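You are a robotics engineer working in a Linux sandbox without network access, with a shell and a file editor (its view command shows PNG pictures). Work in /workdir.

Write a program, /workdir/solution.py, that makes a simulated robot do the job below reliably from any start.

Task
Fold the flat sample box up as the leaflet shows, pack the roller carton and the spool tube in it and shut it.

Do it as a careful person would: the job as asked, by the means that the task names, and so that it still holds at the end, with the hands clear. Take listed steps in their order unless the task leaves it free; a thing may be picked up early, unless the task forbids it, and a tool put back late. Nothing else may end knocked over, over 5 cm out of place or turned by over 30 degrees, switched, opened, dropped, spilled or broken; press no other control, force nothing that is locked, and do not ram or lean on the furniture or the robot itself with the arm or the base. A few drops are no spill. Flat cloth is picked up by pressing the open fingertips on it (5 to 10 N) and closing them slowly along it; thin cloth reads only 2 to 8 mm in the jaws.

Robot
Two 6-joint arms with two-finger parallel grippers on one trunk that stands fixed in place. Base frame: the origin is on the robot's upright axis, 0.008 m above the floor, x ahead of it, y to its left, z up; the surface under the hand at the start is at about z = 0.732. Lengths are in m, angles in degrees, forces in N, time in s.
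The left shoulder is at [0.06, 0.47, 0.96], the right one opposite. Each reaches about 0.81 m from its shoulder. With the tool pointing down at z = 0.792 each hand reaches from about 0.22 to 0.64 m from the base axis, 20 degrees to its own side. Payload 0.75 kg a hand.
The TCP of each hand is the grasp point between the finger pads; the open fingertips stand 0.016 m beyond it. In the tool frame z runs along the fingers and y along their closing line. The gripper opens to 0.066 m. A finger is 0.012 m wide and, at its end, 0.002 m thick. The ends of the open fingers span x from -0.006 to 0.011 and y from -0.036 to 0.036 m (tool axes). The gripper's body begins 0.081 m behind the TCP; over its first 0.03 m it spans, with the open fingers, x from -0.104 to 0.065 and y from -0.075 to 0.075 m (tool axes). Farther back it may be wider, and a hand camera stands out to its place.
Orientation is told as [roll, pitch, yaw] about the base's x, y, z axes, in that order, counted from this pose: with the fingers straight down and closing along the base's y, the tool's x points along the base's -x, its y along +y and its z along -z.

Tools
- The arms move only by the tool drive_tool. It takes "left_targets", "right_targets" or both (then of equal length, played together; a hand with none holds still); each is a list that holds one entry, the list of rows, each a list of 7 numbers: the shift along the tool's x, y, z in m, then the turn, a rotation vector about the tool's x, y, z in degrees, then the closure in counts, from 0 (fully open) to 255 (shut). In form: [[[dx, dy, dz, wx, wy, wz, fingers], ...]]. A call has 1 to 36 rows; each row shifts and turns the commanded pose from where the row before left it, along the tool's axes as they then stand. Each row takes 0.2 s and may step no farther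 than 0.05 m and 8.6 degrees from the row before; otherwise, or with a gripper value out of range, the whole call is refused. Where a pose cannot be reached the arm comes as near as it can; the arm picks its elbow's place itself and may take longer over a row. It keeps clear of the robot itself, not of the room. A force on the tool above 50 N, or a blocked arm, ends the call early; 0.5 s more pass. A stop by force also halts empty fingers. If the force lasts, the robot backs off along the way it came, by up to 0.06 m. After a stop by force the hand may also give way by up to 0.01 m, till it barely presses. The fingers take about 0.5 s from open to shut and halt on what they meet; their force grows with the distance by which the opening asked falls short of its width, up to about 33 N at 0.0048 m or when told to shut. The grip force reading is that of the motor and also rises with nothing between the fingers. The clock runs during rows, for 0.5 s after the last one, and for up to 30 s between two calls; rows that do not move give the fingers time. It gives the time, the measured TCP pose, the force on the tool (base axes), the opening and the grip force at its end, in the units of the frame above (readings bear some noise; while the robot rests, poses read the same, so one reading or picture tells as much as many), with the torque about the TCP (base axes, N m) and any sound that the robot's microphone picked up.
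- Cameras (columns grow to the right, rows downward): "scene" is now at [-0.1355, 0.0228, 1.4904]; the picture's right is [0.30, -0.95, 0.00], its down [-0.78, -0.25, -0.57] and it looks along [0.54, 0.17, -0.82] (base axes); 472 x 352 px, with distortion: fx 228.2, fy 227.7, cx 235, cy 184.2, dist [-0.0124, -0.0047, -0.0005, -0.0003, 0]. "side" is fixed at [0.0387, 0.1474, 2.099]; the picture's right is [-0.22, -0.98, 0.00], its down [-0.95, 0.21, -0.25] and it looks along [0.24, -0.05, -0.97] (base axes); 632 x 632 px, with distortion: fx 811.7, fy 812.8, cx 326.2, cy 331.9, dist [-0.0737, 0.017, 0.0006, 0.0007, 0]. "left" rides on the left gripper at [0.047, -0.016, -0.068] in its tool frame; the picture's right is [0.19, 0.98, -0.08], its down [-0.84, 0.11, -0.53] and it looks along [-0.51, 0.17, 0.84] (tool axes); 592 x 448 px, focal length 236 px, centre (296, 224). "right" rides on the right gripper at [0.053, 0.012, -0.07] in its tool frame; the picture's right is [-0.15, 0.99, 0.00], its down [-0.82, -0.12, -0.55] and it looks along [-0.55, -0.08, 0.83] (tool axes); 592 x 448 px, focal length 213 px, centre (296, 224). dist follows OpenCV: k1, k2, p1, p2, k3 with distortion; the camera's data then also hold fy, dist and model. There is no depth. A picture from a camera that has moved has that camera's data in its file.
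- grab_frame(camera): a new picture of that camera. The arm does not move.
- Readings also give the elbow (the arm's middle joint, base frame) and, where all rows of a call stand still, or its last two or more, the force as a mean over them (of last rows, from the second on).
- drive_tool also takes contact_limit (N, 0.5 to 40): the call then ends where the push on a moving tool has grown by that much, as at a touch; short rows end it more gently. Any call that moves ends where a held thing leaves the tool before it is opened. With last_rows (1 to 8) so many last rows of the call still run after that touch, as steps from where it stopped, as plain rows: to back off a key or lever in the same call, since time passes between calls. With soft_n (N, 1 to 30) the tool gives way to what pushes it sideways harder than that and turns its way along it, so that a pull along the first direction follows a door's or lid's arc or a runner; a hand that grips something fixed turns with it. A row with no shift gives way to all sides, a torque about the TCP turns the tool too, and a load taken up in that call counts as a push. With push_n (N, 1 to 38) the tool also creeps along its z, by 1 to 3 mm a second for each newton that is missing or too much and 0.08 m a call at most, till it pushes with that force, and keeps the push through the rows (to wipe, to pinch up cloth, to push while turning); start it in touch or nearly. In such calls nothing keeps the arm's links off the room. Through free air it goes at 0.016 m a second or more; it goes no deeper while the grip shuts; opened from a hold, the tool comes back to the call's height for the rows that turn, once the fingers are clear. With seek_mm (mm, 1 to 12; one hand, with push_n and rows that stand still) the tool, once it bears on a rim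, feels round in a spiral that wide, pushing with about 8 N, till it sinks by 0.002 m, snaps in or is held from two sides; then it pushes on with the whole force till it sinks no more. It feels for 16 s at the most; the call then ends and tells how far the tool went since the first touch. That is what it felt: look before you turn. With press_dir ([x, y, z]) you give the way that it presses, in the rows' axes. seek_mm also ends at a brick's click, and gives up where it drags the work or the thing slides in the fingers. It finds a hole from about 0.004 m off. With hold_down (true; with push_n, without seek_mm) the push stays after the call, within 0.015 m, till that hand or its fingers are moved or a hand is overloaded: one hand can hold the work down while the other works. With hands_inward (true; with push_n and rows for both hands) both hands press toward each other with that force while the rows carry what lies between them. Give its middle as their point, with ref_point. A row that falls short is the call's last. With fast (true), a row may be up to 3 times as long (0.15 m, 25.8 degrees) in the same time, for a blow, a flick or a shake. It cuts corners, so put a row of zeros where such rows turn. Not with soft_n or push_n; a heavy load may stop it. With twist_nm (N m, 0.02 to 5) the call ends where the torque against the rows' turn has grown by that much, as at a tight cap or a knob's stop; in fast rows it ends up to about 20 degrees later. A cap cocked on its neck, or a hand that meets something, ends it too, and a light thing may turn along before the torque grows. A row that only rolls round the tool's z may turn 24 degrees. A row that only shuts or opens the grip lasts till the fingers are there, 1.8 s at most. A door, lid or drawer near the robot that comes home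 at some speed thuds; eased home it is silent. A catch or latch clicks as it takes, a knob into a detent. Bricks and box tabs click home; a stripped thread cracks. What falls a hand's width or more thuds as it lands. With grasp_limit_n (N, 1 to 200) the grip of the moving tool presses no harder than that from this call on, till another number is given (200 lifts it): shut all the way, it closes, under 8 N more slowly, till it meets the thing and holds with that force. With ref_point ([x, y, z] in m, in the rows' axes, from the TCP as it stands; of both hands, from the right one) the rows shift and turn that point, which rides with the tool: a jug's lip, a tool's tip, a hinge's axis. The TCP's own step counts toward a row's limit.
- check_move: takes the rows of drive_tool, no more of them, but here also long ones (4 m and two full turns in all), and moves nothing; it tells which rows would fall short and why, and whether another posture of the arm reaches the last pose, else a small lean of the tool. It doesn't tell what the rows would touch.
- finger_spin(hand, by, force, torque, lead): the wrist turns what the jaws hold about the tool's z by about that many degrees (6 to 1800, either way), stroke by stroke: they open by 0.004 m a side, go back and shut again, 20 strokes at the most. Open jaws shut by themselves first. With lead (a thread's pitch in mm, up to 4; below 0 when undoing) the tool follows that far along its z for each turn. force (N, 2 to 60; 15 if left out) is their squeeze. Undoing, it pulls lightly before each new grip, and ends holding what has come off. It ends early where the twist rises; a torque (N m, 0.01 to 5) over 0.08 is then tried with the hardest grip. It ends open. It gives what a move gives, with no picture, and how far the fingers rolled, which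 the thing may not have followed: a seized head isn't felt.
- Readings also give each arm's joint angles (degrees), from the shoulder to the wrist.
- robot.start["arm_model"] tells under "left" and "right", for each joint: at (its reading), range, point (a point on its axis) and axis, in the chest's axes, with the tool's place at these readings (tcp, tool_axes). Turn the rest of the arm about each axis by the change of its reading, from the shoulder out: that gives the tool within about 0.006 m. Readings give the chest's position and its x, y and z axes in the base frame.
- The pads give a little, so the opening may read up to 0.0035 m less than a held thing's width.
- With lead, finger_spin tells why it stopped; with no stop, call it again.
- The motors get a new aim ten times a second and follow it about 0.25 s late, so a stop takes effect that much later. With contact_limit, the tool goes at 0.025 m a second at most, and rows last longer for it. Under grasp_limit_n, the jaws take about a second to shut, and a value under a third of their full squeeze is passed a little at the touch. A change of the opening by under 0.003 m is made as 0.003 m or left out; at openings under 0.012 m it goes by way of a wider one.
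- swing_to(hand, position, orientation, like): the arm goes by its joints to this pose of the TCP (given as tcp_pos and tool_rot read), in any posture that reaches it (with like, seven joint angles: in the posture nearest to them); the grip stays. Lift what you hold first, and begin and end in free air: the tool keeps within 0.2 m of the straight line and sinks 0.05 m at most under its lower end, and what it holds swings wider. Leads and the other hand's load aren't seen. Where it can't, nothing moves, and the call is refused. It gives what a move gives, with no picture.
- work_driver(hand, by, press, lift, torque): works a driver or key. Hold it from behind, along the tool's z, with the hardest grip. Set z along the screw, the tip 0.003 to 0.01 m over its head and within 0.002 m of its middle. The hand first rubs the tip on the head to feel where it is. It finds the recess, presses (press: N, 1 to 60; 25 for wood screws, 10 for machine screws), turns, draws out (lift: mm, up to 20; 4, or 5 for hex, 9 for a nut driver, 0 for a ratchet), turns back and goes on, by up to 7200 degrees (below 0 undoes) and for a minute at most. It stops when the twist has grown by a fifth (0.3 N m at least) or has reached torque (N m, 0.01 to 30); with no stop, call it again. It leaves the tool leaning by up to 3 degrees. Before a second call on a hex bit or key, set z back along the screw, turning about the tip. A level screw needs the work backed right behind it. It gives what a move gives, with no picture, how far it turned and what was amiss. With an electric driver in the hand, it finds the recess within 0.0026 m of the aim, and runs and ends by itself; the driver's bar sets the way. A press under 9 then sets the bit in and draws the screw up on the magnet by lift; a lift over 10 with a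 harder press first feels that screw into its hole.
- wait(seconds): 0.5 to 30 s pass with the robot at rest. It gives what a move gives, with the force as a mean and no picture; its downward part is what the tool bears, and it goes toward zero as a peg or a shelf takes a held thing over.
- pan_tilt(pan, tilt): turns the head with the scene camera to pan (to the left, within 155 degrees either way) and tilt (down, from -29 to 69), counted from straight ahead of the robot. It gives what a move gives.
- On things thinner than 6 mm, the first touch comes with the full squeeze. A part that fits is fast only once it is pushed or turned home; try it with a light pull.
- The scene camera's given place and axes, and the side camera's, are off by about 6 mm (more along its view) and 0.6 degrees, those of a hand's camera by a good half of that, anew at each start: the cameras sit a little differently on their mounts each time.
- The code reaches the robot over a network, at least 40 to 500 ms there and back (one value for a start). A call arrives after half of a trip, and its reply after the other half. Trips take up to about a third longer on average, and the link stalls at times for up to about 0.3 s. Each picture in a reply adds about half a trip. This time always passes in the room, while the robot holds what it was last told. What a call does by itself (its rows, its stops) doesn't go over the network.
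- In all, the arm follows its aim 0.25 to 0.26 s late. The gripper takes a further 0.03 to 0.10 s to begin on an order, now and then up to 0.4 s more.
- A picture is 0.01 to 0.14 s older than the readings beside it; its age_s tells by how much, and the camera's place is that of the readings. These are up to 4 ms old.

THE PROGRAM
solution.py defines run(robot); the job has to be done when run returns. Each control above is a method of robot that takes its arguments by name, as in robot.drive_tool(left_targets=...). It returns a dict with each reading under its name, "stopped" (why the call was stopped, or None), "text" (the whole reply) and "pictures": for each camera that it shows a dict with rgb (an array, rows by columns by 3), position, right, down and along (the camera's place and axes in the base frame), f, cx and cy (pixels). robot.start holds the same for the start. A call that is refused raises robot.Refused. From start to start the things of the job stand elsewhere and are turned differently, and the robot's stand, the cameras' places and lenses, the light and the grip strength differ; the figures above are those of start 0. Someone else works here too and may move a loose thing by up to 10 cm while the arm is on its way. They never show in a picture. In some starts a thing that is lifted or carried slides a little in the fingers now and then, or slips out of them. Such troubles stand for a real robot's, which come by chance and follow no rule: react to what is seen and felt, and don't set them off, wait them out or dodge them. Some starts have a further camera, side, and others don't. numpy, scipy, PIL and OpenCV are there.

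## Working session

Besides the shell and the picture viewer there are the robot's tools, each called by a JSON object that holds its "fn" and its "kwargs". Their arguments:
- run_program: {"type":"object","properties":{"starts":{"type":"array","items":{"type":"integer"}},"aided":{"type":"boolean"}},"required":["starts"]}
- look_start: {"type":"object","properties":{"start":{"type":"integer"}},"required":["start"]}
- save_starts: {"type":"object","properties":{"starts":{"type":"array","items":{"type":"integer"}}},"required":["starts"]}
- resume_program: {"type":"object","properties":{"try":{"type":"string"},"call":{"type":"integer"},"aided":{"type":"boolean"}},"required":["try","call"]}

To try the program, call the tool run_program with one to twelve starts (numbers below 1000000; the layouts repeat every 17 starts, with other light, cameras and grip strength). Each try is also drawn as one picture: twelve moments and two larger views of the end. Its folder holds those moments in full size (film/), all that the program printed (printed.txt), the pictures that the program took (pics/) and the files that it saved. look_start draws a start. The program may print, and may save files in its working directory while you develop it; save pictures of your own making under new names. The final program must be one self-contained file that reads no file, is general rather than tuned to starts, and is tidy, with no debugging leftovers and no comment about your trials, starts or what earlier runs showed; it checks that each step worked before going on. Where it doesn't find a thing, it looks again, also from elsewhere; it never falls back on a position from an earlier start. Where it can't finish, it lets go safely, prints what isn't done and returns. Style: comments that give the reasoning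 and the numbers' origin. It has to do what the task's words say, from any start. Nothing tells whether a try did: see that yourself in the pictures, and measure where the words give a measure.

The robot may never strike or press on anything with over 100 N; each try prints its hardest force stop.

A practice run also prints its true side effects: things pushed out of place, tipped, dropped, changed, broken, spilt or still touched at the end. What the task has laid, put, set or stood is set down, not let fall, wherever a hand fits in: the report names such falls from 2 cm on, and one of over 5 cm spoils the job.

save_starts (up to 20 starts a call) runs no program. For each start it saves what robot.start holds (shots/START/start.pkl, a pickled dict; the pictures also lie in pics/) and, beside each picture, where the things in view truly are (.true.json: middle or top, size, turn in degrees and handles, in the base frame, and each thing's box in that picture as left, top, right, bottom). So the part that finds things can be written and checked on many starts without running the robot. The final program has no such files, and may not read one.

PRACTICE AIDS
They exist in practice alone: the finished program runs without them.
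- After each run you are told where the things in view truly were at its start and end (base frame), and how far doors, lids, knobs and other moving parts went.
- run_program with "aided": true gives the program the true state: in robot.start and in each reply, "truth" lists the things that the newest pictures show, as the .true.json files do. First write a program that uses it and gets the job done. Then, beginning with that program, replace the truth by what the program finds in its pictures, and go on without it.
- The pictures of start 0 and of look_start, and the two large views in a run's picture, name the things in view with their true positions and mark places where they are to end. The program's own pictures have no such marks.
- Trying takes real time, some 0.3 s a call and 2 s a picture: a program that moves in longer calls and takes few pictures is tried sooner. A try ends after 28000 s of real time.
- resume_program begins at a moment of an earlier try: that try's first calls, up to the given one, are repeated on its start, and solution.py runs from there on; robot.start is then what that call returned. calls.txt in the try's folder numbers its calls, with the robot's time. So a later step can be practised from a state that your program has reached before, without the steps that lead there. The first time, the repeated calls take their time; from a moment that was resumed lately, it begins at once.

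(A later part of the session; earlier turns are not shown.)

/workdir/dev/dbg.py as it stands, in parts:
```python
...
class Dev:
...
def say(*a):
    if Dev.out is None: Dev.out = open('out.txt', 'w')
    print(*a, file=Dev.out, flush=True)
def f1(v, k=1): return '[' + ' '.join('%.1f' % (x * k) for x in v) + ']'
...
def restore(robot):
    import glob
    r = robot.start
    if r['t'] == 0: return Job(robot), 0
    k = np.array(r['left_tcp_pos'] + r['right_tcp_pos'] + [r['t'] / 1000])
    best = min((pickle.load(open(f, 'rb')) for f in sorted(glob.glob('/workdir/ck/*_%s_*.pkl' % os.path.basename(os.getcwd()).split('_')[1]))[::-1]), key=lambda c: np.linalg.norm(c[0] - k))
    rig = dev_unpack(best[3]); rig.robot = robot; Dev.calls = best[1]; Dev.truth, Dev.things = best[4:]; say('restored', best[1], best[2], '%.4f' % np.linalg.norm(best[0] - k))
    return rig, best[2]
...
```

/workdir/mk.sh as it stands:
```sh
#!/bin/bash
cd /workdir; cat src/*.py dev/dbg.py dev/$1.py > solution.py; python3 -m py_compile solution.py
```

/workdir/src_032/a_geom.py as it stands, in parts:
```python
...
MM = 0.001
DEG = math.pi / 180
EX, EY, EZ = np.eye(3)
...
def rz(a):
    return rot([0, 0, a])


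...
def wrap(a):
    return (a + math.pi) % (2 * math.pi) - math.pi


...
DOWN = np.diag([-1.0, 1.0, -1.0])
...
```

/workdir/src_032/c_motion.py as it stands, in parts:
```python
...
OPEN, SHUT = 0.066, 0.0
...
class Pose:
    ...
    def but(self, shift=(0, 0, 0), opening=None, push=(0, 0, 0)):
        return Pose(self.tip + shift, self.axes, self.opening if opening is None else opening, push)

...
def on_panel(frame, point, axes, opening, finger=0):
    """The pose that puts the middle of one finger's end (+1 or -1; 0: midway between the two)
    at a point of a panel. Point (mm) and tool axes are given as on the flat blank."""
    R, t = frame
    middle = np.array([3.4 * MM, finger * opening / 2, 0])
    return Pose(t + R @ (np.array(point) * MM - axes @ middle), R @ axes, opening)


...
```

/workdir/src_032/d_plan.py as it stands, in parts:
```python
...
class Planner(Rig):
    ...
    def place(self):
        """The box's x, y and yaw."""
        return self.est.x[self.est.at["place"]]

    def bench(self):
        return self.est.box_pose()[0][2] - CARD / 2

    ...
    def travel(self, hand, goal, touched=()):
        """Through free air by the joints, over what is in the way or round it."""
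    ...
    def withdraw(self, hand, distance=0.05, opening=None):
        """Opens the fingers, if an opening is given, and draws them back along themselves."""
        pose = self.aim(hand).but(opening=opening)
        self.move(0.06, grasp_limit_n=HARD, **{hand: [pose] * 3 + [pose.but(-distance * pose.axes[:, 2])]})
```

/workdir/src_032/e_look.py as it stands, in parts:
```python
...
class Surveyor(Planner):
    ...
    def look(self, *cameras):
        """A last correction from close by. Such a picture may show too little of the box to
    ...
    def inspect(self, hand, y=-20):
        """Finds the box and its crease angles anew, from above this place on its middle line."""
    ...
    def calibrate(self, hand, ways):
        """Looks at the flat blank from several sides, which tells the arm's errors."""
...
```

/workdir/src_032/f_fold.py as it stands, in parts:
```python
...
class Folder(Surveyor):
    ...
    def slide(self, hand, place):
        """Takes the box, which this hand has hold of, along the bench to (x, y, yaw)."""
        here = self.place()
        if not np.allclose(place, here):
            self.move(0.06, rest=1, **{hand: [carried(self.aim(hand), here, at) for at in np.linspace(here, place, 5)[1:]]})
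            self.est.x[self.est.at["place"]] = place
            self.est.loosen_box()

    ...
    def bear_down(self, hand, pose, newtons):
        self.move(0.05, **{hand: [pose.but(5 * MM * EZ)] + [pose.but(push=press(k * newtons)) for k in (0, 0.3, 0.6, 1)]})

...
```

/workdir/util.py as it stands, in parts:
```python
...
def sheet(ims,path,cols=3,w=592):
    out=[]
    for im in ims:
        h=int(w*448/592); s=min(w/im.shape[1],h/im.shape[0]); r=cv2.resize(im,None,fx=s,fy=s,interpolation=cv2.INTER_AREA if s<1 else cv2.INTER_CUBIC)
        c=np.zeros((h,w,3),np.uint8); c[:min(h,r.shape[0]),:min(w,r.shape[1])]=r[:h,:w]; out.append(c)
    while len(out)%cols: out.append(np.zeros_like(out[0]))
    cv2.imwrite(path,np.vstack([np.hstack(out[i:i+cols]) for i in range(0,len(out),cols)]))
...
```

```bash
cd /workdir && for s in 2 5 14; do grep -A5 "plan drag" runs/033_start$s/out.txt | grep -E "plan|box" | head -8 | cut -c1-140; done; grep -A5 "plan drag" runs/032_start15/out.txt | grep -E "box \[" | head -4 | cut -c1-140; grep -A5 "plan lever" runs/03[23]_start1[45]/out.txt -h | grep -E "box \[" | head -8 | cut -c1-140
cat > dev/e12.py <<'P'
def run(robot):
    job, at = restore(robot); est = job.est
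    job.calibrate("right", [(0.32, 15, 0), (0.24, 30, 60)])
    def pose(x, y, opening=OPEN, yaw=-30):
        return on_panel((rz(job.place()[2]), np.array([*job.place()[:2], job.bench()])), (x, y, 3), rz(yaw * DEG) @ DOWN, opening)
    def truth():
        t = Dev.things['flat sample box']; return np.array([*t['centre'][:2], wrap((t['yaw'] - 180) * DEG)])
    for at, newtons, moves in (((0, -40), 16, [(0, -40, 0), (40, 0, 0), (0, 40, 0), (-30, -30, 0)]), ((0, -40), 35, [(0, -40, 0), (30, 0, 0), (0, 40, 8)]), ((111, -99, 0.05, 0), 25, [(0, 0, 10), (0, -20, 10), (-20, 0, -5)])):
        job.travel('right', pose(*at).but(0.03 * EZ)); job.look('right'); job.bear_down('right', pose(*at), newtons)
        for m in moves:
            t0 = truth(); job.slide('right', job.place() + np.array(m) * [MM, MM, DEG]); say('MOVE', at, newtons, m, f1((truth() - t0) / [MM, MM, DEG]))
        job.withdraw('right'); job.inspect('right')
P
./mk.sh e12
```

```text
  plan drag the box right 1 30 30 0 |  0s
68 dr t128 R b[-75.9 213.8 -0.2] e[6.9 -1.8 -1.7] F[2.6 -9.0 13.4] w65.3 box [327 -9 736] -9 t0  
  plan drag the box right 1 -40 120 0 |  0s
77 dr t143 R b[3.3 -29.7 0.6] e[6.1 -5.3 -0.9] F[-1.1 -6.8 13.6] w65.3 box [330 1 736] -8 t0  
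  plan drag the box right 1 -40 330 0 |  0s
  plan drag the box right 1 -40 330 0 |  0s
  plan drag the box right 1 -40 330 0 |  0s
  plan drag the box right 1 -40 330 0 |  0s
  plan drag the box right 1 -40 90 0 |  0s
41 dr t74 R b[-92.5 51.3 1.1] e[16.3 4.4 -0.4] F[6.8 -6.9 16.6] w65.9 box [348 -46 734] -49 t0  
  plan drag the box right 1 -40 120 0 |  0s
49 dr t91 R b[-5.6 -15.3 1.2] e[21.2 1.7 -0.3] F[6.7 -9.1 15.7] w65.3 box [356 -5 734] -45 t0  
  plan drag the box right 1 -40 0 0 |  0s
61 dr t116 R b[8.3 -52.1 0.9] e[5.1 -1.3 -0.6] F[0.8 2.0 4.3] w65.9 box [346 -7 734] -44 t0  
  plan drag the box right 1 -40 0 0 |  0s
69 dr t130 R b[15.8 -47.6 0.9] e[8.7 0.6 -0.6] F[0.8 2.6 1.1] w65.9 box [329 -12 734] -43 t0  
  plan drag the box right 1 -40 300 0 |  0s
40 dr t72 R b[-17.7 -89.6 0.6] e[-3.8 1.2 -0.9] F[3.6 5.0 5.9] w66.0 box [318 -1 736] 1 t0  
  plan drag the box right 1 -40 300 0 |  0s
86 dr t192 R b[5.2 -41.2 0.6] e[-6.6 3.4 -0.9] F[-2.3 -3.3 12.3] w66.0 box [314 1 736] 2 t0  
  plan drag the box right 1 -40 330 0 |  0s
103 dr t236 R b[11.5 -38.5 1.0] e[-7.6 3.9 -0.5] F[-4.5 -3.1 12.1] w66.0 box [313 2 736] 1 t0  
104 dr t238 R b[2.5 -41.0 51.4] e[-0.5 0.7 -0.1] F[2.7 2.0 -2.3] w66.0 box [319 0 736] 0 t0  
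  plan drag the box right 1 -40 150 0 |  0s
39 dr t70 R b[-158.4 -58.2 4.3] e[2.4 -4.4 -0.1] F[4.1 4.0 6.8] w65.9 box [327 -10 751] 2 t0  
83 dr t172 R b[4.4 -34.8 1.1] e[-1.9 -0.7 -0.4] F[-4.1 -4.4 12.7] w65.9 box [318 -3 751] 3 t0  
100 dr t210 R b[6.7 -34.7 1.1] e[-6.8 1.5 -0.4] F[-4.5 -3.5 12.0] w65.9 box [312 -2 751] 2 t0  
101 dr t212 R b[2.7 -39.9 49.7] e[-0.3 -1.6 -1.8] F[0.7 -0.5 -2.6] w65.9 box [317 -3 751] 1 t0  
73 dr t150 L b[94.8 51.7 18.0] e[1.9 5.1 -2.3] F[2.2 -1.3 17.1] w44.5 box [319 -9 751] 6 t0 side+=46 
74 dr t151 L b[97.6 50.2 26.2] e[-0.0 3.6 -4.0] F[-0.3 -1.0 -3.5] w65.9 box [315 -7 752] 4 t0 side+=20 
91 dr t190 R b[94.4 -2.8 17.8] e[2.9 -6.1 -2.9] F[0.2 -1.5 18.3] w40.2 box [312 -7 751] 1 t0 side+=70 
92 dr t192 R b[97.9 0.3 28.6] e[0.7 -3.1 -2.9] F[0.3 1.0 -3.4] w65.9 box [308 -7 752] 3 t1 side+=35 
121 dr t258 R b[-96.3 -46.2 18.5] e[-3.4 0.4 -1.9] F[-4.3 -1.8 20.8] w46.4 box [391 2 751] 0 t0 side-=50 
122 dr t260 R b[-97.1 -45.9 26.8] e[0.5 0.7 -3.5] F[5.2 6.0 -2.8] w65.9 box [399 2 751] 0 t0 side-=24 
139 dr t304 R b[-95.3 -24.8 16.8] e[-4.3 -3.1 -3.4] F[-5.0 -2.1 19.3] w38.6 box [391 -3 751] 0 t0 side-=73 
140 dr t305 R b[-98.6 -23.7 28.8] e[-1.4 -2.0 -2.7] F[4.8 4.5 -2.2] w65.5 box [396 -5 753] -1 t1 side-=38 
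```

{"fn": "resume_program", "kwargs": {"try": "033_start0", "call": 20, "aided": true}}

```text
start 0: the program crashed; ended at 72 s after 24 calls; force stops 1, the hardest at 50 N; side effects: the hand isn't clear of sample box; picture: runs/034_start0/film.png
truly, at the start (base frame, m): flat sample box middle [0.333, 0.059, 0.734], turned 159.0 degrees; roller carton middle [0.438, 0.299, 0.742], turned -99.0 degrees; flat sample box inside top [0.332, 0.057, 0.735], turned 159.0 degrees; spool tube middle [0.359, 0.321, 0.743], turned -82.0 degrees; flat sample box back wall middle [0.298, -0.033, 0.734], turned to -0.0 degrees (shut 90.0, open 0.0); flat sample box right back ear middle [0.195, 0.006, 0.734], turned to 0.0 degrees (shut 90.0, open 0.0); flat sample box right side middle [0.229, 0.098, 0.734], turned to 0.0 degrees (shut 90.0, open 0.0); flat sample box lid middle [0.265, -0.12, 0.734], turned to 0.0 degrees (shut 90.0, open 0.0); flat sample box left back ear middle [0.402, -0.072, 0.734], turned to 0.0 degrees (shut 90.0, open 0.0); flat sample box left side middle [0.436, 0.02, 0.734], turned to 0.0 degrees (shut 90.0, open 0.0); flat sample box front wall middle [0.367, 0.151, 0.734], turned to -0.0 degrees (shut 90.0, open 0.0); flat sample box right lid wing middle [0.17, -0.088, 0.734], turned to 0.0 degrees (shut 90.0, open 0.0); flat sample box right front ear middle [0.265, 0.191, 0.734], turned to -0.0 degrees (shut 90.0, open 0.0); flat sample box wall top middle [0.377, 0.176, 0.734], turned to -0.0 degrees (shut 90.0, open 0.0); flat sample box left lid wing middle [0.358, -0.159, 0.734], turned to 0.0 degrees (shut 90.0, open 0.0); flat sample box left front ear middle [0.471, 0.113, 0.734], turned to -0.0 degrees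 (shut 90.0, open 0.0)
truly, at the end (base frame, m): flat sample box middle [0.358, 0.057, 0.734], turned 159.0 degrees; roller carton middle [0.438, 0.299, 0.742], turned -99.0 degrees; flat sample box inside top [0.357, 0.056, 0.735], turned 159.0 degrees; spool tube middle [0.359, 0.321, 0.743], turned -82.0 degrees; flat sample box back wall middle [0.322, -0.034, 0.734], turned to 0.1 degrees (shut 90.0, open 0.0); flat sample box left back ear middle [0.425, -0.074, 0.734], turned to 0.1 degrees (shut 90.0, open 0.0); flat sample box left side middle [0.461, 0.017, 0.734], turned to 0.3 degrees (shut 90.0, open 0.0); flat sample box right back ear middle [0.219, 0.006, 0.734], turned to 0.2 degrees (shut 90.0, open 0.0); flat sample box right side middle [0.255, 0.098, 0.734], turned to 0.2 degrees (shut 90.0, open 0.0); flat sample box lid middle [0.288, -0.121, 0.734], turned to -0.1 degrees (shut 90.0, open 0.0); flat sample box front wall middle [0.393, 0.149, 0.734], turned to 0.3 degrees (shut 90.0, open 0.0); flat sample box left lid wing middle [0.381, -0.16, 0.734], turned to 0.0 degrees (shut 90.0, open 0.0); flat sample box wall top middle [0.403, 0.175, 0.734], turned to -0.0 degrees (shut 90.0, open 0.0); flat sample box left front ear middle [0.497, 0.11, 0.734], turned to 0.1 degrees (shut 90.0, open 0.0); flat sample box right lid wing middle [0.194, -0.087, 0.734], turned to 0.0 degrees (shut 90.0, open 0.0); flat sample box right front ear middle [0.291, 0.191, 0.734], turned to 0.1 degrees (shut 90.0, open 0.0)
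truly, parts that move: flat sample box back wall turns from 90 (shut) to 0 (open) degrees: -0 at the start, -0 to 0.1 on the way, 0.1 at the end; flat sample box right back ear turns from 90 (shut) to 0 (open) degrees: 0 at the start, 0 to 0.2 on the way, 0.2 at the end; flat sample box right side turns from 90 (shut) to 0 (open) degrees: 0 at the start, 0 to 0.2 on the way, 0.2 at the end; flat sample box lid turns from 90 (shut) to 0 (open) degrees: 0 at the start, -0.1 to 0 on the way, -0.1 at the end; flat sample box left back ear turns from 90 (shut) to 0 (open) degrees: 0 at the start, 0 to 0.1 on the way, 0.1 at the end; flat sample box left side turns from 90 (shut) to 0 (open) degrees: 0 at the start, 0 to 0.3 on the way, 0.3 at the end; flat sample box front wall turns from 90 (shut) to 0 (open) degrees: -0 at the start, -0 to 0.3 on the way, 0.3 at the end; flat sample box right lid wing turns from 90 (shut) to 0 (open) degrees: 0 at the start, 0 to 0 on the way, 0 at the end
Traceback (most recent call last):
  File "solution.py", line 2120, in run
    t0 = truth(); job.slide('right', job.place() + np.array(m) * [MM, MM, DEG]); say('MOVE', at, newtons, m, f1((truth() - t0) / [MM, MM, DEG]))
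                  ~~~~~~~~~^^^^^^^^^^^^^^^^^^^^^^^^^^^^^^^^^^^^^^^^^^^^^^^^^^^^
  File "solution.py", line 1293, in slide
    self.move(0.06, rest=1, **{hand: [carried(self.aim(hand), here, at) for at in np.linspace(here, place, 5)[1:]]})
    ~~~~~~~~~^^^^^^^^^^^^^^^^^^^^^^^^^^^^^^^^^^^^^^^^^^^^^^^^^^^^^^^^^^^^^^^^^^^^^^^^^^^^^^^^^^^^^^^^^^^^^^^^^^^^^^^
  File "solution.py", line 739, in move
    self.drive({h: s + s[-1:] * rest for h, s in steps.items()}, **options)
    ~~~~~~~~~~^^^^^^^^^^^^^^^^^^^^^^^^^^^^^^^^^^^^^^^^^^^^^^^^^^^^^^^^^^^^^
  File "solution.py", line 755, in drive
    raise Stuck(stopped)
<run_path>.Stuck: stopped in row 4 (right hand): the force on the tool passed its limit at 50 N (the readings are from after the stop); the commanded pose is now the measured one
```

```bash
cd /workdir && grep -B1 MOVE $(ls -d runs/* | tail -1)/out.txt | cut -c1-100
```

```text
31 dr t50 R b[7.8 -77.5 0.8] e[-9.3 1.7 -0.7] F[-0.3 8.1 3.7] w65.8 box [331 49 734] -21 t0  
MOVE (0, -40) 16 (0, -40, 0) [-2.0 -10.0 0.0]
32 dr t52 R b[6.2 -25.6 1.0] e[-34.2 2.0 -0.5] F[-8.9 -12.0 16.7] w64.3 box [342 56 734] -21 t0  
MOVE (0, -40) 16 (40, 0, 0) [11.0 7.0 0.0]
33 dr t54 R b[-19.9 -9.0 0.9] e[-8.7 -4.7 -0.6] F[-5.1 -17.9 20.1] w63.8 box [356 70 734] -21 t0  
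MOVE (0, -40) 16 (0, 40, 0) [14.0 14.0 0.0]
34 dr t56 R b[-12.7 -80.4 1.1] e[1.8 0.0 -0.4] F[1.0 9.5 4.3] w65.4 box [351 61 734] -21 t0  
MOVE (0, -40) 16 (-30, -30, 0) [-5.0 -9.0 0.0]
--
42 dr t69 R b[2.7 -74.8 0.7] e[-14.7 4.2 -0.8] F[-1.6 13.1 11.4] w65.0 box [346 46 734] -21 t0  
MOVE (0, -40) 35 (0, -40, 0) [-5.0 -15.0 0.0]
43 dr t71 R b[-8.4 -35.7 1.8] e[-39.3 -4.8 0.3] F[-11.8 -26.9 34.9] w62.0   
MOVE (0, -40) 35 (30, 0, 0) [0.0 0.0 0.0]
```

```bash
cd /workdir; python3 - <<'P'
import cv2
from util import sheet
fs=['033_start5/o016_scene','033_start2/o029_scene','033_start2/o044_scene','033_start14/o437_left']
ims=[cv2.imread('runs/'+f+'.jpg') for f in fs]
sheet([im[40:300,120:470] for im in ims[:3]]+ims[3:],'v/a.png',2,520)
P
```

```text
(no output)
```

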